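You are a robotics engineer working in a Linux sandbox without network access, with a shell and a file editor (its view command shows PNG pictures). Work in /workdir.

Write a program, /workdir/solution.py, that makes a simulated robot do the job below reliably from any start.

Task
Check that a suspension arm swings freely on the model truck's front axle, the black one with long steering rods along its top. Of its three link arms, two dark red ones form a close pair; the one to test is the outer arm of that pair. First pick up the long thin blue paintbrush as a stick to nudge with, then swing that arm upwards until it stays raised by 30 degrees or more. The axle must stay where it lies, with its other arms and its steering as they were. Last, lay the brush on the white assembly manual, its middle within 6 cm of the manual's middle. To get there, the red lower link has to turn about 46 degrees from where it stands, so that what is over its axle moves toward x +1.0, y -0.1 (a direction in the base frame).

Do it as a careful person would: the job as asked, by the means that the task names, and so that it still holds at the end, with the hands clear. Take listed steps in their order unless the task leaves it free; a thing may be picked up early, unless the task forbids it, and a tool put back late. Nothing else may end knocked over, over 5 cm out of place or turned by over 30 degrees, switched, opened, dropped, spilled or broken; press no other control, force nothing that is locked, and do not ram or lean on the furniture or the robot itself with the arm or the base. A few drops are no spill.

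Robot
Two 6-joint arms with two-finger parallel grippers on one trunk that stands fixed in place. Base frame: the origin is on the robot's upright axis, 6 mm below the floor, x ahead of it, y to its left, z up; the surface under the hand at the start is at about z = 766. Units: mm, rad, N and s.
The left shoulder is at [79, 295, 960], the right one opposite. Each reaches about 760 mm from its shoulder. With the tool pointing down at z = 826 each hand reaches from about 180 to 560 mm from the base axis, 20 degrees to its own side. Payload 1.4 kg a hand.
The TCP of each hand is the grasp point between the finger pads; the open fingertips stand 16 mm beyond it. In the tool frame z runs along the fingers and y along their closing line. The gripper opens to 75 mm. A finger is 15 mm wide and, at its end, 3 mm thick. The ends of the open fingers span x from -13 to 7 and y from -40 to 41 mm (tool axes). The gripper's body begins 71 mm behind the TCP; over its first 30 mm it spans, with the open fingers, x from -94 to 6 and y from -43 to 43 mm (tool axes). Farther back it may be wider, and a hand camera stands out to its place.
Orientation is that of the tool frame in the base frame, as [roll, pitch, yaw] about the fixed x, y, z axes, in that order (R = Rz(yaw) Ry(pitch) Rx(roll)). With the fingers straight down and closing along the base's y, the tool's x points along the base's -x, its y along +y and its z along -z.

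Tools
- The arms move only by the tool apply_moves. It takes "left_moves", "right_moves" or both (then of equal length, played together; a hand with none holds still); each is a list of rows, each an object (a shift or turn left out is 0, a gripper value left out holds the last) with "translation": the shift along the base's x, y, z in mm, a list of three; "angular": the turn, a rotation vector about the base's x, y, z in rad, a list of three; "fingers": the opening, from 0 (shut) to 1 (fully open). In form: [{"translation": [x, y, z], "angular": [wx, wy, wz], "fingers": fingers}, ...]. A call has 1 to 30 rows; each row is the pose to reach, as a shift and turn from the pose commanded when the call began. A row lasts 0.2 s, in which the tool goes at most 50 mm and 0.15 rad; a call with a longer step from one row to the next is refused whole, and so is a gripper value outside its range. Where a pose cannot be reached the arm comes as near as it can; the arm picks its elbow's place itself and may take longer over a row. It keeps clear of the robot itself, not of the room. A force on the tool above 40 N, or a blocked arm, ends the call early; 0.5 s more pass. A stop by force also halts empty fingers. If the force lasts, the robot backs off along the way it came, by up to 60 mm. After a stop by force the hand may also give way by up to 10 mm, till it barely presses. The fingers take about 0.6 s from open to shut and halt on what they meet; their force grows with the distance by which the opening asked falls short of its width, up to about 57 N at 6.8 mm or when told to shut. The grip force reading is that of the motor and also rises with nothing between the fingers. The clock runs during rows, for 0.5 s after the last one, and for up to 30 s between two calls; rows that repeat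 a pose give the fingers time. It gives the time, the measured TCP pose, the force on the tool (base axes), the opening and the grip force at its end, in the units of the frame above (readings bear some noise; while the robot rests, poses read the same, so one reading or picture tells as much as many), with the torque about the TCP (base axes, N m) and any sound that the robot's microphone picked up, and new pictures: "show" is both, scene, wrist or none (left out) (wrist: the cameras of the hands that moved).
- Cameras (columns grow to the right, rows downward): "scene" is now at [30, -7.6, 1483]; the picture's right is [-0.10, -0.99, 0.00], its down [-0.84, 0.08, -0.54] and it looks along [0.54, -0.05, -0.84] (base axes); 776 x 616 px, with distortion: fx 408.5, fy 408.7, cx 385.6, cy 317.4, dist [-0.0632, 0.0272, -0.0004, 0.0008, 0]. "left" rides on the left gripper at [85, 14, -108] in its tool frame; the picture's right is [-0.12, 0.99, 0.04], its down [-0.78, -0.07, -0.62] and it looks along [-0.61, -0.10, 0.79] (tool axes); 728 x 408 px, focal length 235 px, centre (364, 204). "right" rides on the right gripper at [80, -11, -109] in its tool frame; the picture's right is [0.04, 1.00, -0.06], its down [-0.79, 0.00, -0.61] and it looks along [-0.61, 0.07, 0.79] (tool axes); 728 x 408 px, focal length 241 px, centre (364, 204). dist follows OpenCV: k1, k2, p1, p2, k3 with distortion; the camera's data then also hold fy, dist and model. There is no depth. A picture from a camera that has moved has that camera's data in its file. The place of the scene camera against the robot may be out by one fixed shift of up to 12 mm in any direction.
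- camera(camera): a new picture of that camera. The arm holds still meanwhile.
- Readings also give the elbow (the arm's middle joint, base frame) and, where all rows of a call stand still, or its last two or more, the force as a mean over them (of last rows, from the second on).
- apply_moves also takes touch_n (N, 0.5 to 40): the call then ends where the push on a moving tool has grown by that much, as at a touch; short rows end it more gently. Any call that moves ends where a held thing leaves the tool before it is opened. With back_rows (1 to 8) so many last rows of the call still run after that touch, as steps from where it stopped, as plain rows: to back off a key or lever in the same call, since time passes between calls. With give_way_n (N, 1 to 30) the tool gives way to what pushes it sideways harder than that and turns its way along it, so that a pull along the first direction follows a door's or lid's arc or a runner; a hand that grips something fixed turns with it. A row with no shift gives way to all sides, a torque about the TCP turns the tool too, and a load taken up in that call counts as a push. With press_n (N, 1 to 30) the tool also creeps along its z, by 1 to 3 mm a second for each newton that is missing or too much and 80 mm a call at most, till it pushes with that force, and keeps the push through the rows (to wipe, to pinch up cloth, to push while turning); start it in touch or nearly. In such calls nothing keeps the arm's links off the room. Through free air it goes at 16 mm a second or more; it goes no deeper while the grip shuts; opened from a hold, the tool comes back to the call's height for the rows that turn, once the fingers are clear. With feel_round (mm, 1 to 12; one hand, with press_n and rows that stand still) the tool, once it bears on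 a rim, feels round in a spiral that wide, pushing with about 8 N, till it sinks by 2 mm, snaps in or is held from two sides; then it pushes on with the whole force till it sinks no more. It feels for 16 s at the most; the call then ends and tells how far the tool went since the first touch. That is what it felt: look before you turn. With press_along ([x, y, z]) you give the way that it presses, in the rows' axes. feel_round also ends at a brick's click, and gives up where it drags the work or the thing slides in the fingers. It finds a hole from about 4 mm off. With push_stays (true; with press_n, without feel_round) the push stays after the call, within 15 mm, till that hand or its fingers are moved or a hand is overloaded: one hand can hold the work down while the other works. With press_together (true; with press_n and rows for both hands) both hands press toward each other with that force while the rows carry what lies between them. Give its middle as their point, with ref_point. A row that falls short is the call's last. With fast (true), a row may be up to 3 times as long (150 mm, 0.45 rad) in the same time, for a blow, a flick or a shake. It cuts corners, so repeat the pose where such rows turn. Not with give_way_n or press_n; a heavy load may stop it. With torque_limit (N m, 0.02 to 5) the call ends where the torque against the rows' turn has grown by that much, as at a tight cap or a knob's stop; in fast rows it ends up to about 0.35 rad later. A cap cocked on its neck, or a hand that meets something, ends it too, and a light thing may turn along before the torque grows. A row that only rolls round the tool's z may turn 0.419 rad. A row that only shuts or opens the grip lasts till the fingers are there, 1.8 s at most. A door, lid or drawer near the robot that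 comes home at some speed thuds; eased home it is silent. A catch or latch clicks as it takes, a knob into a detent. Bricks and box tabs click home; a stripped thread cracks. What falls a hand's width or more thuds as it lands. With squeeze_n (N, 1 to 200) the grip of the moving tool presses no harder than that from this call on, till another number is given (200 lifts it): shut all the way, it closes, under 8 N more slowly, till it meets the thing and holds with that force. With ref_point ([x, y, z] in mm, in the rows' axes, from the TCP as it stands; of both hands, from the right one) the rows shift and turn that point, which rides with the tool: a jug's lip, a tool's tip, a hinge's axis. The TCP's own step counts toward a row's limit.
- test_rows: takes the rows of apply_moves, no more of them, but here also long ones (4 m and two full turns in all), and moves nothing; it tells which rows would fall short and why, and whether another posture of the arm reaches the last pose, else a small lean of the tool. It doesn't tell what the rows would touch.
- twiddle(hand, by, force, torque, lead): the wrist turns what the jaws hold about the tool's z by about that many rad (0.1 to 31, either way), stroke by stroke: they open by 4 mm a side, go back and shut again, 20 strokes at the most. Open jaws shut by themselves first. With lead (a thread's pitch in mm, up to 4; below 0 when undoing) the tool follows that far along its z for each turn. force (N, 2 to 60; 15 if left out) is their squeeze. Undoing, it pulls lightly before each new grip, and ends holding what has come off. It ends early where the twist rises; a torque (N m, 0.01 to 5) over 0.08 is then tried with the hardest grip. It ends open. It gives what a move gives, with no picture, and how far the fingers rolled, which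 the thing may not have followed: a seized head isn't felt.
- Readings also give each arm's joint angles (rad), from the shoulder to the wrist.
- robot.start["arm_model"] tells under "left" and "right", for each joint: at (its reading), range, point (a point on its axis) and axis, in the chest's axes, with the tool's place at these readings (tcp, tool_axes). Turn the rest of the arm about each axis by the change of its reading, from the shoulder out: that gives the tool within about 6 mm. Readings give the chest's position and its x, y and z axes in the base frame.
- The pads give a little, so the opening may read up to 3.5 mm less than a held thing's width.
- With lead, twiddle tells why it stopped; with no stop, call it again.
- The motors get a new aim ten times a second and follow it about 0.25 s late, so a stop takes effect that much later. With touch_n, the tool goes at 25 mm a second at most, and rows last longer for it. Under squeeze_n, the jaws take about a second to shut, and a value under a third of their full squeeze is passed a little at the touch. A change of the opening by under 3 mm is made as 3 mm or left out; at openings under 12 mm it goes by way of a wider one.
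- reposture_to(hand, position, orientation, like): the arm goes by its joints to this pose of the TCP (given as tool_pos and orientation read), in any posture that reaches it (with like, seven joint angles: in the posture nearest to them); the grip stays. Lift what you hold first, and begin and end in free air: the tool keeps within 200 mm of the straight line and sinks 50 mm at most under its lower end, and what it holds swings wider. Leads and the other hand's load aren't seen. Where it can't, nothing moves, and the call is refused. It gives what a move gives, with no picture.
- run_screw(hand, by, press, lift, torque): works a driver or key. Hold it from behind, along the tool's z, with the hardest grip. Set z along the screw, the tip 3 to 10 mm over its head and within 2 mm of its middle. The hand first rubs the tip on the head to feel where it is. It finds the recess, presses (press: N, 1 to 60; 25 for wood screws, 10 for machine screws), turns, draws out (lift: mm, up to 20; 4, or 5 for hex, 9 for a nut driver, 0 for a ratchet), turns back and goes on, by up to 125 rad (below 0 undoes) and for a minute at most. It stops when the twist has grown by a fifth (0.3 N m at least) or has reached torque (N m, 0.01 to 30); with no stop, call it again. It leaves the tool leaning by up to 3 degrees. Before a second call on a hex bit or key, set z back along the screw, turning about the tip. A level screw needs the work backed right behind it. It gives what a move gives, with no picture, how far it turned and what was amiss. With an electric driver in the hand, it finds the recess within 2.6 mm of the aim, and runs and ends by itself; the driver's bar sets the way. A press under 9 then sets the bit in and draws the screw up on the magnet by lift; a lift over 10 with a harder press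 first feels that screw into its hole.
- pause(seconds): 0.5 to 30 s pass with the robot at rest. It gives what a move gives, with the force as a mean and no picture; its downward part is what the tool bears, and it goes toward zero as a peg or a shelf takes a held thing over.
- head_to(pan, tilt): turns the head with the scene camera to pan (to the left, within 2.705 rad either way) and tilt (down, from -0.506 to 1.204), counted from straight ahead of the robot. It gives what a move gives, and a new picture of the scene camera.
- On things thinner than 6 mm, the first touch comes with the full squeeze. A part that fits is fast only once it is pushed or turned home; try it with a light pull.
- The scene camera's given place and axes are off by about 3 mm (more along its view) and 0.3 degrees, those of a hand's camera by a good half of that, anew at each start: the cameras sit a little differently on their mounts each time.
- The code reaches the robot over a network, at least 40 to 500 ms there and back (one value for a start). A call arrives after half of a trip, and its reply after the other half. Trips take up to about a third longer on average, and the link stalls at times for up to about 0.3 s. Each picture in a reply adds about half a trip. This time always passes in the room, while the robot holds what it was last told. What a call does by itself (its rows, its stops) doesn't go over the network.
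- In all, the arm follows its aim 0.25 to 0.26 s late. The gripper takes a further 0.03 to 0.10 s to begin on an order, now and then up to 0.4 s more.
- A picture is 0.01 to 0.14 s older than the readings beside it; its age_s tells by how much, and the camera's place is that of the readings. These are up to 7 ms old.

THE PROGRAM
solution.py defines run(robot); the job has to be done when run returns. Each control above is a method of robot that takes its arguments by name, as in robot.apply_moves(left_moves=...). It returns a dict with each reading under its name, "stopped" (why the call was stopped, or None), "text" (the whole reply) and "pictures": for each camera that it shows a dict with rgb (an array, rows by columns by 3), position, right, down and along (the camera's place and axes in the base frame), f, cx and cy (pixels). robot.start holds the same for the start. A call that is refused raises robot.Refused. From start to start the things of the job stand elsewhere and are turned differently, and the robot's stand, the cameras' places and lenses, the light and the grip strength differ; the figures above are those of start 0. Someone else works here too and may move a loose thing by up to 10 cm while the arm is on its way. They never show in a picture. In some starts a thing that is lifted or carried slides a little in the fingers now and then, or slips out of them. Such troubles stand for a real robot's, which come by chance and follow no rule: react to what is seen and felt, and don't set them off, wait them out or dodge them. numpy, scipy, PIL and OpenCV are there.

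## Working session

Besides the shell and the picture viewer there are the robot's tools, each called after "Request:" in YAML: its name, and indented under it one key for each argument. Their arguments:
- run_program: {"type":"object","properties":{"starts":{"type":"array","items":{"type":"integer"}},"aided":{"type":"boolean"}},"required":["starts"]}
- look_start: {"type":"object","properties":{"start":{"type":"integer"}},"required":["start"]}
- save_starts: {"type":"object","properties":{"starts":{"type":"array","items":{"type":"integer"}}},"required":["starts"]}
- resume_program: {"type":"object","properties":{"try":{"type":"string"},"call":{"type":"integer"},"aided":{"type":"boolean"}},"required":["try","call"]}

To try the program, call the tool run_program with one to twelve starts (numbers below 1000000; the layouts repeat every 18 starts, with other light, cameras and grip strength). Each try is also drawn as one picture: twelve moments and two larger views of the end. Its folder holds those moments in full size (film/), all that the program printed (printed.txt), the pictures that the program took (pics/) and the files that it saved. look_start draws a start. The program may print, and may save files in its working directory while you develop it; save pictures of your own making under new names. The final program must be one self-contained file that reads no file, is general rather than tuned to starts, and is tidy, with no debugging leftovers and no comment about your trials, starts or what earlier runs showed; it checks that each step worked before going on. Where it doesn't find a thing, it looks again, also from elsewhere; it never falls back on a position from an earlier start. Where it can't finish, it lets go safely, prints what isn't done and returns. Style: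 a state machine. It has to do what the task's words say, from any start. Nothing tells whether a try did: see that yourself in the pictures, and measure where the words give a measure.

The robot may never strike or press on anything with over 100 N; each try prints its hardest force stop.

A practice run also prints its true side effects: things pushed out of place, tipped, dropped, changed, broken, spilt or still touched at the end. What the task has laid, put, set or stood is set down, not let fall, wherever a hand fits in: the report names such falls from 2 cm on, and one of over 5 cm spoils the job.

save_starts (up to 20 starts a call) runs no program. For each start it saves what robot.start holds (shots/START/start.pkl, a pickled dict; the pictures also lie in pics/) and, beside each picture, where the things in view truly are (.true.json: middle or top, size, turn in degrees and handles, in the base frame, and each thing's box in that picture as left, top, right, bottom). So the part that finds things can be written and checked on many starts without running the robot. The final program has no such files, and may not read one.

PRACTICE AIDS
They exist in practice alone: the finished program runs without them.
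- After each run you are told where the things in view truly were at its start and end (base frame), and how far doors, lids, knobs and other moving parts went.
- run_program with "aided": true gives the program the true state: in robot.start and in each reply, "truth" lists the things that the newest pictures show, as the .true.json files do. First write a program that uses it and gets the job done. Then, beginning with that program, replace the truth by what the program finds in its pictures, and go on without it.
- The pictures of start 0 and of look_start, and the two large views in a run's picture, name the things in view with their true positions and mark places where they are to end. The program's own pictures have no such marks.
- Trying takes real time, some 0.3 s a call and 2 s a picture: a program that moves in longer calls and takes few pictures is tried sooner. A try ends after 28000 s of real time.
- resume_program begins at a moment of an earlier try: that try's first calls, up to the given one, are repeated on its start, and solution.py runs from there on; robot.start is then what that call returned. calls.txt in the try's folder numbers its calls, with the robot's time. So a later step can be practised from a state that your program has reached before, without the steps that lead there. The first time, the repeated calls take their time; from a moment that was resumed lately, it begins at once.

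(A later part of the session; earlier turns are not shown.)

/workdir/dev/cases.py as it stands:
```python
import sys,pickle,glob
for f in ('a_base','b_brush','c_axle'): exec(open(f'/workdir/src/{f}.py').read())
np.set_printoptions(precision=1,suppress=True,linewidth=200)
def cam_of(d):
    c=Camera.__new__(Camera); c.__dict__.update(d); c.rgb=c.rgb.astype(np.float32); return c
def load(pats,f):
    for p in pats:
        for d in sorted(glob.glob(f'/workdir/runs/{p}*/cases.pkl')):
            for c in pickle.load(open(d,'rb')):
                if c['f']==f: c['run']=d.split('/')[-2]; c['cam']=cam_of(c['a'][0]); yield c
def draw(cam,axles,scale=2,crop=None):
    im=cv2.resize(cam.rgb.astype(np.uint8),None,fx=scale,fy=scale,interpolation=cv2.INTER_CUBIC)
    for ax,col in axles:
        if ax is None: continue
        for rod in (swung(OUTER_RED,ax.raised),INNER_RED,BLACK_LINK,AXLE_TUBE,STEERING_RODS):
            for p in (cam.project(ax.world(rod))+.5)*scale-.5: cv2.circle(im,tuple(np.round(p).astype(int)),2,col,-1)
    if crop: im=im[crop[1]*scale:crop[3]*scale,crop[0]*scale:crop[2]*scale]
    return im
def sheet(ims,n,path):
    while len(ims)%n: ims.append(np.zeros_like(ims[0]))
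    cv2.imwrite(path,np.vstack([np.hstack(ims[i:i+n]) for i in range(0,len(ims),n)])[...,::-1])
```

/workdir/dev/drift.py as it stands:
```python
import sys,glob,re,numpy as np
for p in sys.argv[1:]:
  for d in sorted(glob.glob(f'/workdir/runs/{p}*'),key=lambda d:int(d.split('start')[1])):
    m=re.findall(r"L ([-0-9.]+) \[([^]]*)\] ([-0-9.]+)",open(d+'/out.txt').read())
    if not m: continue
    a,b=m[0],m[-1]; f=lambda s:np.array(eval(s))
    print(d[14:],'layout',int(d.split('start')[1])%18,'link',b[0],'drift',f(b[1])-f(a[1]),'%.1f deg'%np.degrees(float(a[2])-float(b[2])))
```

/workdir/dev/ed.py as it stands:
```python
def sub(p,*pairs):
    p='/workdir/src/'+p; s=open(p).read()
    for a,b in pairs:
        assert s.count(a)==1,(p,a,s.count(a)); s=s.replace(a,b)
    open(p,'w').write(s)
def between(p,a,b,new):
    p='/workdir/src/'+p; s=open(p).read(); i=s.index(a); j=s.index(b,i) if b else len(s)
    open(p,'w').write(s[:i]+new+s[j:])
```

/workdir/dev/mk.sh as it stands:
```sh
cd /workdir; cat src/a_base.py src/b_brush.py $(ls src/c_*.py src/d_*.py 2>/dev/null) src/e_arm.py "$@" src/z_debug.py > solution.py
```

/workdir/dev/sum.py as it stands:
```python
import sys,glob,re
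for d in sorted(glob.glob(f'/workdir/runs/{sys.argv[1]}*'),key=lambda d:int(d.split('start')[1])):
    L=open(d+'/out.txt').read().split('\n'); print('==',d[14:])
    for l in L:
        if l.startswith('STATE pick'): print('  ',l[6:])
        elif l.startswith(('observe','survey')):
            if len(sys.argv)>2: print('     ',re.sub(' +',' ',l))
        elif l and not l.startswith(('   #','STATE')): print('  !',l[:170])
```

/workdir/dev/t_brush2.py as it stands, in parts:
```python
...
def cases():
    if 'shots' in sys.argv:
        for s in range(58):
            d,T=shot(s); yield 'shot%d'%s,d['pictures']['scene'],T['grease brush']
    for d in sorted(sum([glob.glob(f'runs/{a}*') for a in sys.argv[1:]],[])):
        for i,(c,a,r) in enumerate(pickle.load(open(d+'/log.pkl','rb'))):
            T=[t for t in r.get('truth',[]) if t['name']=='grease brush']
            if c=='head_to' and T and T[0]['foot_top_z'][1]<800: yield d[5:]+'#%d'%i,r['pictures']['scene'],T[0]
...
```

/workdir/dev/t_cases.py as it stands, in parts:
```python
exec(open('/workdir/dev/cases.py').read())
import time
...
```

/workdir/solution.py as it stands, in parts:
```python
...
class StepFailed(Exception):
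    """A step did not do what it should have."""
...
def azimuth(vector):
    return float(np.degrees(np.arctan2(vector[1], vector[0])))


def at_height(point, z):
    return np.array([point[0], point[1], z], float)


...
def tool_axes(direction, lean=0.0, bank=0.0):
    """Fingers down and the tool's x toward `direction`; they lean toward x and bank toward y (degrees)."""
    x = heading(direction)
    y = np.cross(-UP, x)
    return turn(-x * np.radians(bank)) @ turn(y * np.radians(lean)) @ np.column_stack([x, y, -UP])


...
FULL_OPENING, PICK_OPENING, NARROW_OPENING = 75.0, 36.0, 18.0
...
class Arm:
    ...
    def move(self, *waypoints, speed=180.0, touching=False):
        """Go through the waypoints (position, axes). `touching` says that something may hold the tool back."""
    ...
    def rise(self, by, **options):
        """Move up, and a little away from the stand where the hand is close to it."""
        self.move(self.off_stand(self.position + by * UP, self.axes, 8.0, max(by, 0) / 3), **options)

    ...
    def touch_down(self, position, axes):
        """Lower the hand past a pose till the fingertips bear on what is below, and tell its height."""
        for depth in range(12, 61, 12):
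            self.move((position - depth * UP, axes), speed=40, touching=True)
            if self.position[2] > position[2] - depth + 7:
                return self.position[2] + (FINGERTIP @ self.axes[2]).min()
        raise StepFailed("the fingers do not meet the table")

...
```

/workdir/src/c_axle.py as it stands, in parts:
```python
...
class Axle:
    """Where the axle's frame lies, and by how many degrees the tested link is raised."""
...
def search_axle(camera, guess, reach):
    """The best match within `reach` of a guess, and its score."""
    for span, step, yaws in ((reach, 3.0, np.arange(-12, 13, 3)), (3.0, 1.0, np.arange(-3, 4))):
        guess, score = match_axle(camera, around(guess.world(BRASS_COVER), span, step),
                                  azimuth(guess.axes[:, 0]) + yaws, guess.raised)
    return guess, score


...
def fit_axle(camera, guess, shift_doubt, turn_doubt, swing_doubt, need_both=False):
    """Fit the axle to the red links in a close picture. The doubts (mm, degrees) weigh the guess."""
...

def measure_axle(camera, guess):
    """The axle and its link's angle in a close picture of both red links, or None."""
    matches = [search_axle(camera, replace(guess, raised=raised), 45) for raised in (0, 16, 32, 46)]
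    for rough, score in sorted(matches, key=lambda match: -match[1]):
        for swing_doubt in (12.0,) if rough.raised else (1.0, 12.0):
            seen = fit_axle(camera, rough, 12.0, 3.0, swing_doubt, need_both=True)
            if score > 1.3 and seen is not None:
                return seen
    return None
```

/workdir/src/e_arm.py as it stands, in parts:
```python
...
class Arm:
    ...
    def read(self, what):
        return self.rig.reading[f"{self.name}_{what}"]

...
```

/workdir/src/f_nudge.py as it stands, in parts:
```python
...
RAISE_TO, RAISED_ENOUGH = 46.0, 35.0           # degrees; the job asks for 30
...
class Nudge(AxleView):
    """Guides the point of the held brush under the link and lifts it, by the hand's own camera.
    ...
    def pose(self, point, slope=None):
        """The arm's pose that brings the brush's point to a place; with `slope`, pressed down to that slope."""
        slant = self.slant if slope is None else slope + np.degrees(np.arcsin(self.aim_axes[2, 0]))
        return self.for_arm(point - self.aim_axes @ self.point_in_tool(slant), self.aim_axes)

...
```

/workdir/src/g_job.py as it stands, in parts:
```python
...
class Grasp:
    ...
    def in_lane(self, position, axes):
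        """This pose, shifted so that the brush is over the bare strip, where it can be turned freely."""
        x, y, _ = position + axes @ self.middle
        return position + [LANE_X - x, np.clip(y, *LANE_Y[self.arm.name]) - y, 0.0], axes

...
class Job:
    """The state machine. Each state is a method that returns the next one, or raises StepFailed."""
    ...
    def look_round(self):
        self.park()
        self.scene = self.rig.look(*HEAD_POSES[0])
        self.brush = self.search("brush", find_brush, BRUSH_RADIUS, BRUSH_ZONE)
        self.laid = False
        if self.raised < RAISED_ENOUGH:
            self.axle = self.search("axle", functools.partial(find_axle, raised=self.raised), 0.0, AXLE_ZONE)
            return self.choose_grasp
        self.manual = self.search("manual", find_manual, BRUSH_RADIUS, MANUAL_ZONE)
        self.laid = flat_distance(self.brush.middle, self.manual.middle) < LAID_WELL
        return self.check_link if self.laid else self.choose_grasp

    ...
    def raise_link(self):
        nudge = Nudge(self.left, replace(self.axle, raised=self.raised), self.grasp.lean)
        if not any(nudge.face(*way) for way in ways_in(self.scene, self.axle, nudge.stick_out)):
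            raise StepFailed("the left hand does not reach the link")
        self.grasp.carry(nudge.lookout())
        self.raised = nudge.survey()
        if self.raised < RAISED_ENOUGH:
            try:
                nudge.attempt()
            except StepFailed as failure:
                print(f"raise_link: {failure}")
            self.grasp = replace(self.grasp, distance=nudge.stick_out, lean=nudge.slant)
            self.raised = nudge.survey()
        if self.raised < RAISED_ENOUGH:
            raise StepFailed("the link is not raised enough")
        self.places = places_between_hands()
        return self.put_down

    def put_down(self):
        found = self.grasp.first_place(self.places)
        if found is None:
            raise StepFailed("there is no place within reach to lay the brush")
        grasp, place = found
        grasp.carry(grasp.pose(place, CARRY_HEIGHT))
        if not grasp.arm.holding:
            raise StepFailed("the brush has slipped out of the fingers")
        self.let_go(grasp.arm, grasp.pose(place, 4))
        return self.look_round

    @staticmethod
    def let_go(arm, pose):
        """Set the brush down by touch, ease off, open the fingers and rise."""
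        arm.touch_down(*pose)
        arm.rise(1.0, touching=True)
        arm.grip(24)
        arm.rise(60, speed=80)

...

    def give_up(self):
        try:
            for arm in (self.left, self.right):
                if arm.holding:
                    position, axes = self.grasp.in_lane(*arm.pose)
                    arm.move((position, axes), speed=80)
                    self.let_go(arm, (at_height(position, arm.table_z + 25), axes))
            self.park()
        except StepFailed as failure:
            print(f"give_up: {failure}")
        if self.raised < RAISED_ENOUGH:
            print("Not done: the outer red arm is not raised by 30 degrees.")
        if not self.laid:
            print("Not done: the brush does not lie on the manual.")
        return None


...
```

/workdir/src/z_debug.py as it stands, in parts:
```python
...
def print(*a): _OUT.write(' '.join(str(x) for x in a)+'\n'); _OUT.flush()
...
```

```bash
cd /workdir && cat > /tmp/a.py <<'EOF'
exec(open('/workdir/dev/cases.py').read())
ims=[]
for c in load(['015_start14'],'measure_axle'):
    if c['i'] not in (52,66,233,423): continue
    cam=c['cam']; g=Axle(**c['a'][1])
    ms=[search_axle(cam,replace(g,raised=r),45) for r in (0,16,32,46)]
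    rough,sc=max(ms,key=lambda m:m[1]); r=measure_axle(cam,g)
    print(c['i'],[round(m[1],2) for m in ms],[ (lambda s:s and round(s.raised))(fit_axle(cam,m[0],12,3,12 if m[0].raised else 1,True)) for m in ms])
    ims.append(draw(cam,[(rough,(0,255,0)),(r,(255,255,0))],2,(200,0,520,220)))
sheet(ims,2,'/workdir/pics/s88b.png')
EOF
python /tmp/a.py
```

```text
52 [3.53, 2.23, 2.41, 2.5] [None, None, None, 57]
66 [3.5, 2.28, 2.37, 2.41] [None, None, None, 56]
233 [3.69, 2.48, 2.54, 2.63] [None, None, None, 56]
423 [2.5, 2.47, 2.46, 2.48] [None, None, None, None]
```

View /workdir/pics/s88b.png

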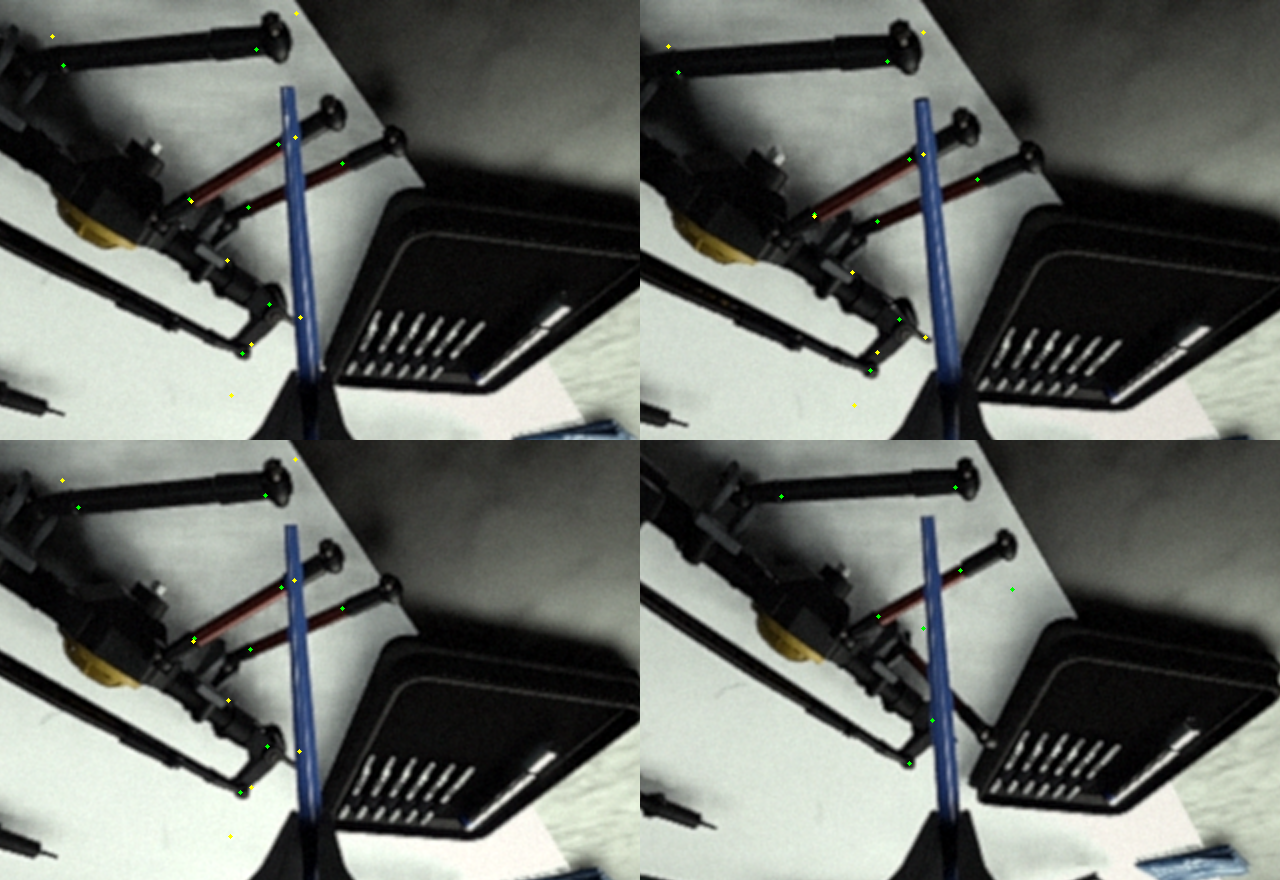

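```bash
cd /workdir && cat > /tmp/e.py <<'EOF'
exec(open('/workdir/dev/ed.py').read())
between('c_axle.py',"def measure_axle(",None,'''def measure_axle(camera, guess):
    """The axle and its link's angle in a close picture of both red links, or None."""
    for reach, angles in ((45, (0, 23, 46)), (0, range(0, 55, 3))):
        guess, score = max((search_axle(camera, replace(guess, raised=raised), reach) for raised in angles),
                           key=lambda match: match[1])
    for swing_doubt in (6.0,) if guess.raised else (1.0, 6.0):
        seen = fit_axle(camera, guess, 12.0, 3.0, swing_doubt, need_both=True)
        if score > 1.3 and seen is not None:
            return seen
    return None

''')
EOF
python /tmp/e.py; cat > dev/t_meas.py <<'EOF'
exec(open('/workdir/dev/cases.py').read())
from multiprocessing import Pool
def one(c):
    g=Axle(**c['a'][1]); true=c['L']['now']+.8; cam=c['cam']
    guess=g
    for reach, angles in ((45, (0, 23, 46)), (0, range(0, 55, 3))):
        guess, score = max((search_axle(cam, replace(guess, raised=raised), reach) for raised in angles), key=lambda match: match[1])
    r=measure_axle(cam,g)
    return c['run'],c['i'],round(true,1),guess.raised,round(score,2),r and round(float(r.raised),1)
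with Pool(4) as p: R=p.map(one,list(load(sys.argv[1:],'measure_axle')))
for r in R:
    if r[5] is None or abs(r[5]-r[2])>3 or abs(r[3]-r[2])>4 or (r[2]<1 and abs(r[5]-r[2])>1): print(r)
E=np.array([(r[3]-r[2],r[5]-r[2],r[4]) for r in R if r[5] is not None]); print(len(R),E.mean(0),E.std(0),E.min(0))
EOF
nproc; python dev/t_meas.py 01 02 2>&1 | cut -c1-200
```

```text
2
('015_start13', 114, -3.6, 0, 3.08, -1.8)
('015_start13', 130, -3.6, 0, 2.43, -2.0)
('015_start13', 166, -3.6, 0, 2.82, -2.0)
('015_start13', 184, -3.2, 0, 2.94, -1.8)
('015_start13', 204, -1.9, 3, 2.59, -1.7)
('015_start14', 34, 0.0, 6, 3.15, 0.0)
('015_start14', 52, 0.2, 0, 3.53, None)
('015_start14', 66, 0.2, 3, 3.5, None)
('015_start14', 158, 0.2, 6, 2.48, 0.5)
('015_start14', 176, 0.4, 0, 3.6, None)
('015_start14', 190, 0.4, 3, 3.54, None)
('015_start14', 233, 1.6, 3, 3.7, None)
('015_start14', 235, 1.6, 3, 3.52, None)
('015_start14', 253, 1.6, 3, 3.47, None)
('015_start14', 255, 1.6, 3, 3.39, None)
('015_start14', 257, 1.6, 6, 3.06, 1.5)
('015_start14', 280, 1.6, 6, 2.5, 1.4)
('015_start14', 339, 1.6, 6, 2.53, 1.5)
('015_start14', 396, 1.6, 9, 2.48, 1.5)
('015_start14', 423, 53.8, 0, 2.5, None)
('015_start14', 425, 53.8, 0, 2.41, None)
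('015_start14', 427, 53.8, 0, 2.08, None)
('015_start14', 457, 53.8, 0, 1.9, None)
('015_start14', 462, 53.8, 0, 1.95, None)
('015_start14', 467, 53.8, 0, 1.86, None)
('015_start14', 472, 53.8, 0, 1.86, None)
('015_start14', 477, 53.8, 0, 1.99, None)
('015_start14', 482, 53.8, 0, 1.95, None)
('015_start2', 57, 0.1, 6, 1.88, 0.6)
('015_start2', 118, 0.6, 6, 2.29, 3.0)
('015_start2', 148, 0.6, 3, 1.94, 1.8)
('015_start2', 203, 0.9, 3, 2.07, 2.1)
('015_start2', 210, 0.9, 9, 3.61, 1.6)
('015_start2', 317, 46.6, 51, 2.82, 46.4)
('015_start7', 154, 51.8, 24, 2.34, 48.5)
('015_start7', 184, 51.8, 6, 2.03, None)
('016_start14', 19, 0.0, 6, 2.83, 0.4)
('016_start7', 39, 0.0, 6, 2.57, 1.4)
('017_start73', 97, 46.0, 51, 1.95, 44.8)
('019_start77', 102, 45.1, 39, 2.82, 45.4)
('020_start79', 50, 0.0, 6, 2.86, 2.0)
('020_start86', 19, 0.0, 3, 3.01, 1.1)
('020_start88', 117, 47.7, 45, 2.19, 44.4)
203 [ 0.8 -0.4  2.9] [3.  1.  0.4] [-27.8  -3.3   1.9]
```

```bash
cd /workdir && cat > /tmp/e.py <<'EOF'
exec(open('/workdir/dev/ed.py').read())
between('c_axle.py',"def measure_axle(",None,'''def measure_axle(camera, guess):
    """The axle and its link's angle in a close picture of both red links, or None."""
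    rough, seen = guess, None
    for reach, angles in ((45, (0, 23, 46)), (0, range(0, 55, 3))):
        rough, score = max((search_axle(camera, replace(rough, raised=raised), reach) for raised in angles),
                           key=lambda match: match[1])
    if score < 1.3:
        return None
    if guess.raised < 3 and rough.raised < 10:         # most likely the link still lies on the table
        seen = fit_axle(camera, replace(rough, raised=0.0), 12.0, 3.0, 1.0, need_both=True)
    return seen or fit_axle(camera, rough, 12.0, 3.0, 6.0, need_both=True)

''')
sub('g_job.py',('''            self.grasp = replace(self.grasp, distance=nudge.stick_out, lean=nudge.slant)
''','''            self.grasp, self.raised = replace(self.grasp, distance=nudge.stick_out, lean=nudge.slant), nudge.raised
'''))
between('g_job.py',"    def give_up(self):","        if self.raised < RAISED_ENOUGH:",'''    def give_up(self):
        """Set down what is held on the bare strip and bring the hands clear, even if a move is stopped."""
        steps = [self.park]
        if self.grasp is not None and self.grasp.arm.holding:
            arm = self.grasp.arm
            position, axes = self.grasp.in_lane(arm.position, tool_axes(azimuth(arm.axes[:, 0]), self.grasp.lean))
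            steps = [lambda: arm.move((position, axes), speed=80),
                     lambda: arm.touch_down(at_height(position, arm.table_z + 25), axes),
                     lambda: self.let_go(arm), self.park]
        for step in steps:
            try:
                step()
            except StepFailed as failure:
                print(f"give_up: {failure}")
''')
sub('g_job.py',('''        self.let_go(grasp.arm, grasp.pose(place, 4))
''','''        grasp.arm.touch_down(*grasp.pose(place, 4))
        self.let_go(grasp.arm)
'''),('''    def let_go(arm, pose):
        """Set the brush down by touch, ease off, open the fingers and rise."""
        arm.touch_down(*pose)
''','''    def let_go(arm):
        """Ease off the table, open the fingers and rise."""
'''))
EOF
python /tmp/e.py; python dev/t_meas.py 016 017 018 019 02 2>&1 | cut -c1-200; bash dev/mk.sh src/f_nudge.py src/g_job.py && python -m pyflakes solution.py 2>&1 | head
```

```text
('016_start14', 19, 0.0, 6, 2.83, -0.1)
('016_start7', 39, 0.0, 6, 2.57, 0.1)
('017_start73', 97, 46.0, 51, 1.95, 44.8)
('019_start77', 102, 45.1, 39, 2.82, 45.4)
('020_start79', 50, 0.0, 6, 2.86, 0.3)
('020_start88', 117, 47.7, 45, 2.19, 44.4)
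124 [ 0.5 -0.7  2.8] [1.9 0.9 0.4] [-6.1 -3.3  1.9]
python3.13: No module named pyflakes
```

Request:
run_program:
  starts: [88,90,91,96,101]
  aided: true

```text
start 88: the program ran to its end; ended at 134 s after 73 calls; force stops 0; side effects: none; picture: runs/021_start88/film.png
truly, at the start (base frame, mm): grease brush middle [243.0, 57.0, 771.0], turned -49.0 degrees; red lower link middle [463.0, 239.0, 775.0], turned to -0.8 degrees (shut 0.0, open 53.0); assembly manual middle [467.0, -267.0, 769.0], turned 88.0 degrees; red upper link middle [466.0, 214.0, 784.0], turned to -0.6 degrees (shut 0.0, open 55.0); front lower link middle [466.0, 178.0, 781.0], turned to -0.6 degrees (shut 0.0, open 45.0); loop strap middle [463.0, 4.0, 813.0], turned to -0.0 degrees (shut 0.0, open 75.0); loop strap length middle [472.0, 11.0, 820.0], turned to -0.0 degrees (shut 0.0, open 75.0); hook strap middle [490.0, -31.0, 845.0], turned to -0.0 degrees (shut 0.0, open 75.0); loop strap length middle [480.0, 17.0, 824.0], turned to -0.0 degrees (shut 0.0, open 75.0); drag link middle [532.0, 174.0, 816.0], turned to 0.4 degrees (shut 0.0, open -70.0); hook strap length middle [489.0, -24.0, 830.0], turned to -0.0 degrees (shut 0.0, open 75.0); tie rod middle [537.0, 193.0, 811.0], turned to -0.0 degrees (shut 0.0, open 33.0); hook strap length middle [488.0, -17.0, 813.0], turned to -0.0 degrees (shut 0.0, open 75.0); front axle middle [525.0, 195.0, 784.0], turned 88.0 degrees; hook strap length middle [487.0, -12.0, 799.0], turned to -0.0 degrees (shut 0.0, open 75.0); servo lead middle [483.0, 94.0, 775.0]
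truly, at the end (base frame, mm): grease brush middle [467.0, -279.0, 777.0], turned 177.0 degrees; red lower link middle [482.0, 239.0, 813.0], turned to 48.5 degrees (shut 0.0, open 53.0); assembly manual middle [467.0, -267.0, 769.0], turned 88.0 degrees; steering wheel middle [414.0, -717.0, 913.0], turned to -0.0 degrees (shut 0.0, open 35.0); receiver box middle [453.0, -572.0, 793.0], turned -107.0 degrees; upper case spine middle [519.0, 499.0, 775.0], turned to 0.2 degrees (shut 0.0, open 100.0); radio transmitter middle [464.0, -706.0, 874.0], turned -109.0 degrees; bit handle middle [535.0, 468.0, 784.0], turned 108.0 degrees; throttle trigger middle [456.0, -729.0, 869.0], turned to -0.0 degrees (shut 0.0, open 22.0); tool case middle [541.0, 432.0, 777.0], turned -72.0 degrees; tool case lid middle [541.0, 429.0, 772.0], turned to 0.2 degrees (shut 0.0, open 100.0); servo horn middle [567.0, -445.0, 809.0], turned to 25.0 degrees (shut 0.0, open 90.0); spare servo middle [557.0, -445.0, 786.0], turned -37.0 degrees; hex bit middle [566.0, 448.0, 780.0], turned 108.0 degrees; manual page middle [467.0, -267.0, 772.0], its own corners [[603.0, -379.0, 773.0], [609.0, -164.0, 772.0], [331.0, -156.0, 772.0], [325.0, -371.0, 773.0]], 100% lying open; hex bit middle [568.0, 436.0, 780.0], turned 108.0 degrees
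truly, parts that move: red lower link turns from 0 (shut) to 53 (open) degrees: -0.8 at the start, -0.8 to 48.5 on the way, 48.5 at the end; red upper link turns from 0 (shut) to 55 (open) degrees: -0.6 at the start, -0.8 to -0.6 on the way, -0.8 at the end; front lower link turns from 0 (shut) to 45 (open) degrees: -0.6 at the start, -0.8 to -0.6 on the way, -0.8 at the end; loop strap turns from 0 (shut) to 75 (open) degrees: -0 at the start, -0 to -0 on the way, -0 at the end; loop strap length turns from 0 (shut) to 75 (open) degrees: -0 at the start, -0 to -0 on the way, -0 at the end; hook strap turns from 0 (shut) to 75 (open) degrees: -0 at the start, -0 to -0 on the way, -0 at the end; loop strap length turns from 0 (shut) to 75 (open) degrees: -0 at the start, -0 to -0 on the way, -0 at the end; drag link turns from 0 (shut) to -70 (open) degrees: 0.4 at the start, 0.4 to 0.6 on the way, 0.6 at the end

start 90: the program ran to its end; ended at 204 s after 108 calls; force stops 0; side effects: none; picture: runs/021_start90/film.png
truly, at the start (base frame, mm): grease brush middle [238.0, -121.0, 771.0], turned -77.0 degrees; red lower link middle [503.0, 267.0, 774.0], turned to -0.8 degrees (shut 0.0, open 53.0); assembly manual middle [487.0, -194.0, 769.0], turned -97.0 degrees; red upper link middle [505.0, 241.0, 784.0], turned to -0.6 degrees (shut 0.0, open 55.0); front lower link middle [503.0, 205.0, 781.0], turned to -0.6 degrees (shut 0.0, open 45.0); link bracket middle [495.0, -39.0, 771.0], turned 5.0 degrees; drag link middle [569.0, 197.0, 815.0], turned to 0.4 degrees (shut 0.0, open -70.0); tie rod middle [574.0, 216.0, 810.0], turned to -0.0 degrees (shut 0.0, open 33.0); front axle middle [562.0, 218.0, 784.0], turned 84.0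 degrees; manual page middle [487.0, -194.0, 772.0], its own corners [[362.0, -71.0, 773.0], [336.0, -284.0, 772.0], [612.0, -317.0, 772.0], [638.0, -104.0, 773.0]], 100% lying open; loop strap length middle [557.0, 3.0, 823.0], turned to -0.0 degrees (shut 0.0, open 75.0); loop strap length middle [555.0, 8.0, 818.0], turned to -0.0 degrees (shut 0.0, open 75.0); right steering knuckle middle [576.0, 303.0, 787.0], turned to 0.0 degrees (shut 0.0, open 32.0); loop strap length middle [553.0, 11.0, 809.0], turned to -0.1 degrees (shut 0.0, open 75.0); left steering knuckle middle [559.0, 132.0, 787.0], turned to 0.0 degrees (shut 0.0, open 32.0); servo lead middle [520.0, 65.0, 771.0]
truly, at the end (base frame, mm): grease brush middle [495.0, -191.0, 777.0], turned 175.0 degrees; red lower link middle [520.0, 265.0, 811.0], turned to 46.0 degrees (shut 0.0, open 53.0); assembly manual middle [487.0, -194.0, 769.0], turned -97.0 degrees; radio switch middle [390.0, -689.0, 952.0], turned to -24.0 degrees (shut -24.0, open 24.0); radio transmitter middle [409.0, -701.0, 874.0], turned -66.0 degrees; receiver box middle [464.0, -559.0, 792.0], turned -69.0 degrees; steering wheel middle [381.0, -744.0, 913.0], turned to -0.0 degrees (shut 0.0, open 35.0); servo horn middle [563.0, -476.0, 809.0], turned to 25.0 degrees (shut 0.0, open 90.0); spare servo middle [554.0, -476.0, 785.0], turned -36.0 degrees; red upper link middle [505.0, 241.0, 784.0], turned to -0.8 degrees (shut 0.0, open 55.0); right front stub shaft middle [577.0, 320.0, 783.0], turned to -0.0 degrees (shut 0.0, open 360.0); right steering knuckle middle [576.0, 303.0, 787.0], turned to 0.1 degrees (shut 0.0, open 32.0); tool case middle [607.0, 431.0, 776.0], turned -99.0 degrees; tool case lid middle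 [606.0, 428.0, 772.0], turned to 0.2 degrees (shut 0.0, open 100.0); pack lead middle [566.0, -616.0, 770.0]; front lower link middle [503.0, 204.0, 781.0], turned to -0.8 degrees (shut 0.0, open 45.0)
truly, parts that move: red lower link turns from 0 (shut) to 53 (open) degrees: -0.8 at the start, -0.8 to 46 on the way, 46 at the end; red upper link turns from 0 (shut) to 55 (open) degrees: -0.6 at the start, -0.8 to -0.6 on the way, -0.8 at the end; front lower link turns from 0 (shut) to 45 (open) degrees: -0.6 at the start, -0.8 to -0.6 on the way, -0.8 at the end; drag link turns from 0 (shut) to -70 (open) degrees: 0.4 at the start, 0.4 to 0.6 on the way, 0.6 at the end; tie rod turns from 0 (shut) to 33 (open) degrees: -0 at the start, -0.1 to -0 on the way, -0.1 at the end; loop strap length turns from 0 (shut) to 75 (open) degrees: -0 at the start, -0 to -0 on the way, -0 at the end; loop strap length turns from 0 (shut) to 75 (open) degrees: -0 at the start, -0 to -0 on the way, -0 at the end; right steering knuckle turns from 0 (shut) to 32 (open) degrees: 0 at the start, 0 to 0.1 on the way, 0.1 at the end

start 91: the program ran to its end; ended at 201 s after 99 calls; force stops 0; side effects: none; picture: runs/021_start91/film.png
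truly, at the start (base frame, mm): grease brush middle [280.0, -164.0, 764.0], turned -98.0 degrees; red lower link middle [474.0, 226.0, 768.0], turned to -0.8 degrees (shut 0.0, open 53.0); assembly manual middle [418.0, -287.0, 762.0], turned 175.0 degrees; front lower link middle [474.0, 164.0, 774.0], turned to -0.6 degrees (shut 0.0, open 45.0); red upper link middle [475.0, 200.0, 777.0], turned to -0.6 degrees (shut 0.0, open 55.0); drag link middle [540.0, 157.0, 809.0], turned to 0.4 degrees (shut 0.0, open -70.0); tie rod middle [545.0, 176.0, 804.0], turned to -0.0 degrees (shut 0.0, open 33.0); front axle middle [533.0, 178.0, 777.0], turned 85.0 degrees; link bracket middle [472.0, -25.0, 764.0], turned -65.0 degrees; left steering knuckle middle [530.0, 92.0, 780.0], turned to 0.0 degrees (shut 0.0, open 32.0); left front stub shaft middle [528.0, 76.0, 776.0], turned to 0.0 degrees (shut 0.0, open 360.0); right steering knuckle middle [546.0, 263.0, 780.0], turned to 0.0 degrees (shut 0.0, open 32.0); manual page middle [418.0, -287.0, 765.0], its own corners [[538.0, -159.0, 766.0], [324.0, -139.0, 765.0], [298.0, -416.0, 765.0], [512.0, -436.0, 766.0]], 100% lying open; servo lead middle [513.0, 11.0, 764.0]; loop strap length middle [571.0, -28.0, 811.0], turned to -0.0 degrees (shut 0.0, open 75.0); loop strap length middle [576.0, -32.0, 816.0], turned to -0.0 degrees (shut 0.0, open 75.0)
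truly, at the end (base frame, mm): grease brush middle [408.0, -297.0, 770.0], turned -96.0 degrees; red lower link middle [489.0, 224.0, 803.0], turned to 44.2 degrees (shut 0.0, open 53.0); assembly manual middle [418.0, -287.0, 762.0], turned 175.0 degrees; steering wheel middle [356.0, -708.0, 906.0], turned to -0.0 degrees (shut 0.0, open 35.0); receiver switch middle [364.0, -648.0, 785.0], turned to -24.0 degrees (shut -24.0, open 24.0); receiver box middle [382.0, -625.0, 785.0], turned -83.0 degrees; radio switch middle [406.0, -730.0, 945.0], turned to -24.0 degrees (shut -24.0, open 24.0); servo horn middle [502.0, -535.0, 802.0], turned to 25.0 degrees (shut 0.0, open 90.0); bind button middle [396.0, -651.0, 778.0], slid to -0.0 (shut 0.0, open 2.0); spare servo middle [493.0, -536.0, 779.0], turned -34.0 degrees; manual page middle [418.0, -287.0, 765.0], its own corners [[538.0, -159.0, 766.0], [324.0, -139.0, 765.0], [298.0, -416.0, 765.0], [512.0, -436.0, 766.0]], 100% lying open; upper case spine middle [510.0, 518.0, 767.0], turned to 0.2 degrees (shut 0.0, open 100.0); radio transmitter middle [390.0, -746.0, 867.0], turned -170.0 degrees; bit handle middle [523.0, 490.0, 775.0], turned 107.0 degrees; tool case middle [528.0, 458.0, 768.0], turned -73.0 degrees; tool case lid middle [528.0, 455.0, 764.0], turned to 0.2 degrees (shut 0.0, open 100.0)
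truly, parts that move: red lower link turns from 0 (shut) to 53 (open) degrees: -0.8 at the start, -0.8 to 44.2 on the way, 44.2 at the end; front lower link turns from 0 (shut) to 45 (open) degrees: -0.6 at the start, -0.9 to -0.6 on the way, -0.9 at the end; red upper link turns from 0 (shut) to 55 (open) degrees: -0.6 at the start, -0.9 to -0.6 on the way, -0.9 at the end; drag link turns from 0 (shut) to -70 (open) degrees: 0.4 at the start, 0.4 to 0.6 on the way, 0.6 at the end; tie rod turns from 0 (shut) to 33 (open) degrees: -0 at the start, -0.1 to -0 on the way, -0.1 at the end; left steering knuckle turns from 0 (shut) to 32 (open) degrees: 0 at the start, 0 to 0.1 on the way, 0.1 at the end; left front stub shaft turns from 0 (shut) to 360 (open) degrees: 0 at the start, 0 to 0 on the way, 0 at the end; right steering knuckle turns from 0 (shut) to 32 (open) degrees: 0 at the start, 0 to 0.1 on the way, 0.1 at the end

start 96: the program ran to its end; ended at 160 s after 83 calls; force stops 0; side effects: none; picture: runs/021_start96/film.png
truly, at the start (base frame, mm): grease brush middle [351.0, 73.0, 760.0], turned 26.0 degrees; red lower link middle [446.0, 369.0, 764.0], turned to -0.8 degrees (shut 0.0, open 53.0); assembly manual middle [582.0, -114.0, 758.0], turned -175.0 degrees; red upper link middle [453.0, 345.0, 773.0], turned to -0.6 degrees (shut 0.0, open 55.0); front lower link middle [459.0, 309.0, 770.0], turned to -0.6 degrees (shut 0.0, open 45.0); drag link middle [525.0, 316.0, 805.0], turned to 0.4 degrees (shut 0.0, open -70.0); link bracket middle [492.0, 95.0, 761.0], turned 6.0 degrees; tie rod middle [526.0, 335.0, 800.0], turned to -0.0 degrees (shut 0.0, open 33.0); servo plug middle [493.0, 234.0, 760.0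], turned -9.0 degrees; front axle middle [514.0, 335.0, 774.0], turned 97.0 degrees; left steering knuckle middle [529.0, 250.0, 777.0], turned to 0.0 degrees (shut 0.0, open 32.0); servo lead middle [497.0, 176.0, 760.0]; right steering knuckle middle [509.0, 421.0, 777.0], turned to 0.0 degrees (shut 0.0, open 32.0); loop strap length middle [555.0, 123.0, 812.0], turned to -0.0 degrees (shut 0.0, open 75.0); loop strap length middle [552.0, 128.0, 807.0], turned to -0.0 degrees (shut 0.0, open 75.0); loop strap length middle [550.0, 130.0, 798.0], turned to -0.1 degrees (shut 0.0, open 75.0)
truly, at the end (base frame, mm): grease brush middle [569.0, -106.0, 766.0], turned -80.0 degrees; red lower link middle [462.0, 370.0, 800.0], turned to 44.4 degrees (shut 0.0, open 53.0); assembly manual middle [582.0, -114.0, 758.0], turned -175.0 degrees; steering wheel middle [489.0, -591.0, 903.0], turned to -0.0 degrees (shut 0.0, open 35.0); red upper link middle [453.0, 344.0, 773.0], turned to -0.9 degrees (shut 0.0, open 55.0); right front stub shaft middle [506.0, 437.0, 773.0], turned to 0.0 degrees (shut 0.0, open 360.0); right steering knuckle middle [509.0, 420.0, 777.0], turned to 0.1 degrees (shut 0.0, open 32.0); front lower link middle [459.0, 308.0, 770.0], turned to -0.9 degrees (shut 0.0, open 45.0); radio transmitter middle [536.0, -610.0, 863.0], turned -144.0 degrees; tool case middle [497.0, 602.0, 765.0], turned -94.0 degrees; tool case lid middle [496.0, 600.0, 761.0], turned to 0.2 degrees (shut 0.0, open 100.0); hex bit middle [521.0, 549.0, 769.0], turned 86.0 degrees; tie rod middle [526.0, 335.0, 800.0], turned to -0.1 degrees (shut 0.0, open 33.0); hex bit middle [521.0, 560.0, 769.0], turned 86.0 degrees; hex bit middle [520.0, 572.0, 769.0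], turned 86.0 degrees; drag link middle [525.0, 316.0, 805.0], turned to 0.6 degrees (shut 0.0, open -70.0)
truly, parts that move: red lower link turns from 0 (shut) to 53 (open) degrees: -0.8 at the start, -0.8 to 44.4 on the way, 44.4 at the end; red upper link turns from 0 (shut) to 55 (open) degrees: -0.6 at the start, -0.9 to -0.6 on the way, -0.9 at the end; front lower link turns from 0 (shut) to 45 (open) degrees: -0.6 at the start, -0.9 to -0.6 on the way, -0.9 at the end; drag link turns from 0 (shut) to -70 (open) degrees: 0.4 at the start, 0.4 to 0.6 on the way, 0.6 at the end; tie rod turns from 0 (shut) to 33 (open) degrees: -0 at the start, -0.1 to -0 on the way, -0.1 at the end; left steering knuckle turns from 0 (shut) to 32 (open) degrees: 0 at the start, 0 to 0.1 on the way, 0.1 at the end; right steering knuckle turns from 0 (shut) to 32 (open) degrees: 0 at the start, 0 to 0.1 on the way, 0.1 at the end; loop strap length turns from 0 (shut) to 75 (open) degrees: -0 at the start, -0 to -0 on the way, -0 at the end

start 101: the program ran to its end; ended at 190 s after 92 calls; force stops 0; side effects: none; picture: runs/021_start101/film.png
truly, at the start (base frame, mm): grease brush middle [342.0, -108.0, 773.0], turned -123.0 degrees; red lower link middle [460.0, 284.0, 776.0], turned to -1.1 degrees (shut 0.0, open 53.0); assembly manual middle [581.0, -216.0, 771.0], turned 95.0 degrees; receiver switch middle [492.0, -524.0, 795.0], turned to -24.0 degrees (shut -24.0, open 24.0); receiver box middle [520.0, -516.0, 794.0], turned -119.0 degrees; radio switch middle [558.0, -666.0, 955.0], turned to -24.0 degrees (shut -24.0, open 24.0); red upper link middle [465.0, 259.0, 786.0], turned to -0.8 degrees (shut 0.0, open 55.0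); front lower link middle [469.0, 222.0, 783.0], turned to -0.8 degrees (shut 0.0, open 45.0); servo horn middle [644.0, -438.0, 811.0], turned to 25.0 degrees (shut 0.0, open 90.0); radio transmitter middle [579.0, -675.0, 876.0], turned -55.0 degrees; servo plug middle [454.0, 162.0, 773.0], turned 24.0 degrees; spare servo middle [645.0, -429.0, 788.0], turned -134.0 degrees; drag link middle [534.0, 227.0, 817.0], turned to 0.3 degrees (shut 0.0, open -70.0); tie rod middle [538.0, 246.0, 813.0], turned to -1.7 degrees (shut 0.0, open 33.0); steering wheel middle [559.0, -722.0, 915.0], turned to -0.0 degrees (shut 0.0, open 35.0); front axle middle [526.0, 246.0, 786.0], turned 94.0 degrees
truly, at the end (base frame, mm): grease brush middle [594.0, -220.0, 779.0], turned 124.0 degrees; red lower link middle [476.0, 284.0, 813.0], turned to 44.3 degrees (shut 0.0, open 53.0); assembly manual middle [581.0, -216.0, 771.0], turned 95.0 degrees; upper case spine middle [498.0, 563.0, 776.0], turned to 0.1 degrees (shut 0.0, open 100.0); bind button middle [516.0, -545.0, 787.0], slid to -0.0 (shut 0.0, open 2.0); bit handle middle [513.0, 532.0, 786.0], turned 108.0 degrees; tool case middle [519.0, 497.0, 778.0], turned -72.0 degrees; receiver box middle [520.0, -516.0, 794.0], turned -119.0 degrees; tool case lid middle [519.0, 494.0, 774.0], turned to 0.2 degrees (shut 0.0, open 100.0); hex bit middle [544.0, 512.0, 782.0], turned 108.0 degrees; right front stub shaft middle [523.0, 348.0, 785.0], turned to 0.0 degrees (shut 0.0, open 360.0); hex bit middle [547.0, 501.0, 782.0], turned 108.0 degrees; hex bit middle [551.0, 490.0, 782.0], turned 108.0 degrees; hex bit middle [553.0, 478.0, 782.0], turned 108.0 degrees; right steering knuckle middle [525.0, 332.0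, 789.0], turned to 1.8 degrees (shut 0.0, open 32.0); red upper link middle [465.0, 258.0, 786.0], turned to -1.0 degrees (shut 0.0, open 55.0)
truly, parts that move: red lower link turns from 0 (shut) to 53 (open) degrees: -1.1 at the start, -1.1 to 44.3 on the way, 44.3 at the end; receiver switch turns from -24 (shut) to 24 (open) degrees: -24 at the start, -24 to -24 on the way, -24 at the end; radio switch turns from -24 (shut) to 24 (open) degrees: -24 at the start, -24 to -24 on the way, -24 at the end; red upper link turns from 0 (shut) to 55 (open) degrees: -0.8 at the start, -1 to -0.8 on the way, -1 at the end; front lower link turns from 0 (shut) to 45 (open) degrees: -0.8 at the start, -1 to -0.8 on the way, -1 at the end; servo horn turns from 0 (shut) to 90 (open) degrees: 25 at the start, 25 to 25 on the way, 25 at the end; drag link turns from 0 (shut) to -70 (open) degrees: 0.3 at the start, 0.3 to 0.4 on the way, 0.4 at the end; tie rod turns from 0 (shut) to 33 (open) degrees: -1.7 at the start, -1.8 to -1.7 on the way, -1.8 at the end
```

```bash
cd /workdir && python dev/drift.py 021; python dev/sum.py 021 | cut -c1-150
```

```text
021_start88 layout 16 link 48.5 drift [0. 0. 0.] 0.0 deg
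021_start90 layout 0 link 46.0 drift [0. 0. 0.] 0.0 deg
021_start91 layout 1 link 44.2 drift [0. 0. 0.] 0.0 deg
021_start96 layout 6 link 44.4 drift [ 0. -1.  0.] 0.6 deg
021_start101 layout 11 link 44.3 drift [0. 0. 0.] 0.6 deg
== 021_start88
   pick_up left d60 True lean 20 0.0 op36 stick brush [242.2  50.2 768.7] -49
   pick_up right d118 False lean 0 0 op36  brush [283.2  10.1 768.6] -79
  ! Done: the arm stays raised by 49 degrees, and the brush lies 12 mm from the manual's middle.
== 021_start90
   pick_up left d118 True lean 0 0 op36  brush [ 242.6 -115.   768.7] -76
   pick_up right d118 True lean 0 0 op36  brush [ 232.  -149.1  768.7] -76
   pick_up left d74 True lean 20 0.0 op36 stick brush [274.1 170.9 769.2] -46
  ! raise_link: the left arm was stopped: stopped in row 11 (left hand): the held thing left the tool; the commanded pose is now the measured one
   pick_up left d74 True lean 20 0.0 op36 stick brush [286.6 205.2 766.4] -3
   pick_up right d118 False lean 0 0 op36  brush [292.8  40.7 766.1] -80
  ! Done: the arm stays raised by 46 degrees, and the brush lies 10 mm from the manual's middle.
== 021_start91
   pick_up right d118 False lean 0 0 op36  brush [ 270.8 -176.2  768.7] -98
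   pick_up left d74 True lean 20 0.0 op36 stick brush [290.1 122.8 766.4] -60
   pick_up right d118 False lean 0 0 op36  brush [278.8  -8.3 764.9] -78
  ! Done: the arm stays raised by 45 degrees, and the brush lies 18 mm from the manual's middle.
== 021_start96
   pick_up left d82 True lean 14 0.0 op36 stick brush [342.8  76.  768.7] 24
   pick_up right d118 False lean 0 0 op36  brush [273.8   9.4 765.1] -79
  ! Done: the arm stays raised by 45 degrees, and the brush lies 25 mm from the manual's middle.
== 021_start101
   pick_up left d118 False lean 0 0 op36  brush [ 350.6 -113.3  768.7] -123
   pick_up left d72 True lean 20 0.0 op36 stick brush [286.3 132.5 770.1] -98
   pick_up right d118 False lean 0 0 op36  brush [285.9   3.9 772.3] -78
  ! Done: the arm stays raised by 44 degrees, and the brush lies 14 mm from the manual's middle.
```

View /workdir/runs/021_start91/film.png

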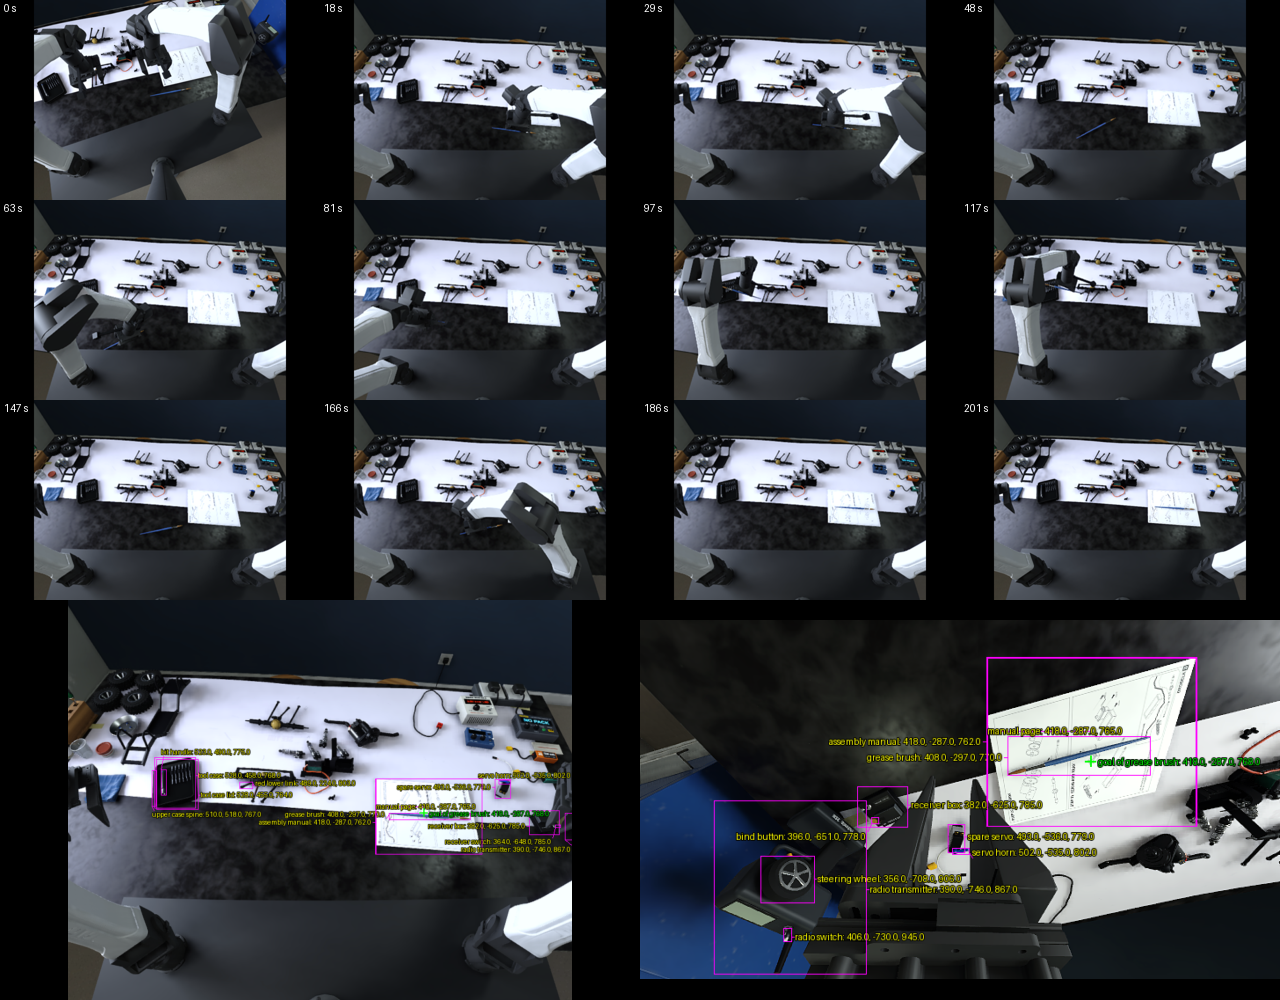

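```bash
cd /workdir && cat > dev/y_test.py <<'EOF'

def _scenario(robot):
    m=[t for t in robot.start['truth'] if t['name']=='assembly manual'][0]['centre']
    return {(464,-162):'A',(488,-201):'B',(547,-231):'C',(537,-230):'D',(519,-239):'E'}.get((int(m[0]),int(m[1])))
_run2=run
def run(robot):
    global places_on_manual, find_brush, carrying_grasps, RAISE_TO
    S=_scenario(robot); n=[0]; print('scenario',S)
    if S=='A':
        f=places_on_manual
        def places_on_manual(arm,manual):
            n[0]+=1
            return f(arm,replace(manual,middle=manual.middle+[-30,-65,0]) if n[0]==1 else manual)
    if S=='B':
        g=Job.raise_link
        def raise_link(s):
            g(s); s.failures=99; raise StepFailed('forced')
        Job.raise_link=raise_link
    if S=='C':
        h=find_brush
        def find_brush(*a,**k):
            n[0]+=1; r=h(*a,**k)
            if n[0]<=8: print('view',n[0],r and r.middle,r and azimuth(r.along)); return None
            return r
    if S=='D':
        c=carrying_grasps
        def carrying_grasps(arms): return [o for o in c(arms) if o[0].opening==NARROW_OPENING]
    if S=='E':
        RAISE_TO=14.0; a=Nudge.attempt
        def attempt(s):
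            global RAISE_TO
            try: a(s)
            finally: RAISE_TO=46.0
        Nudge.attempt=attempt
    _run2(robot)
EOF
bash dev/mk.sh src/f_nudge.py src/g_job.py && cat dev/y_test.py >> solution.py && python -c "import ast;ast.parse(open('solution.py').read())"
```

```text
(no output)
```

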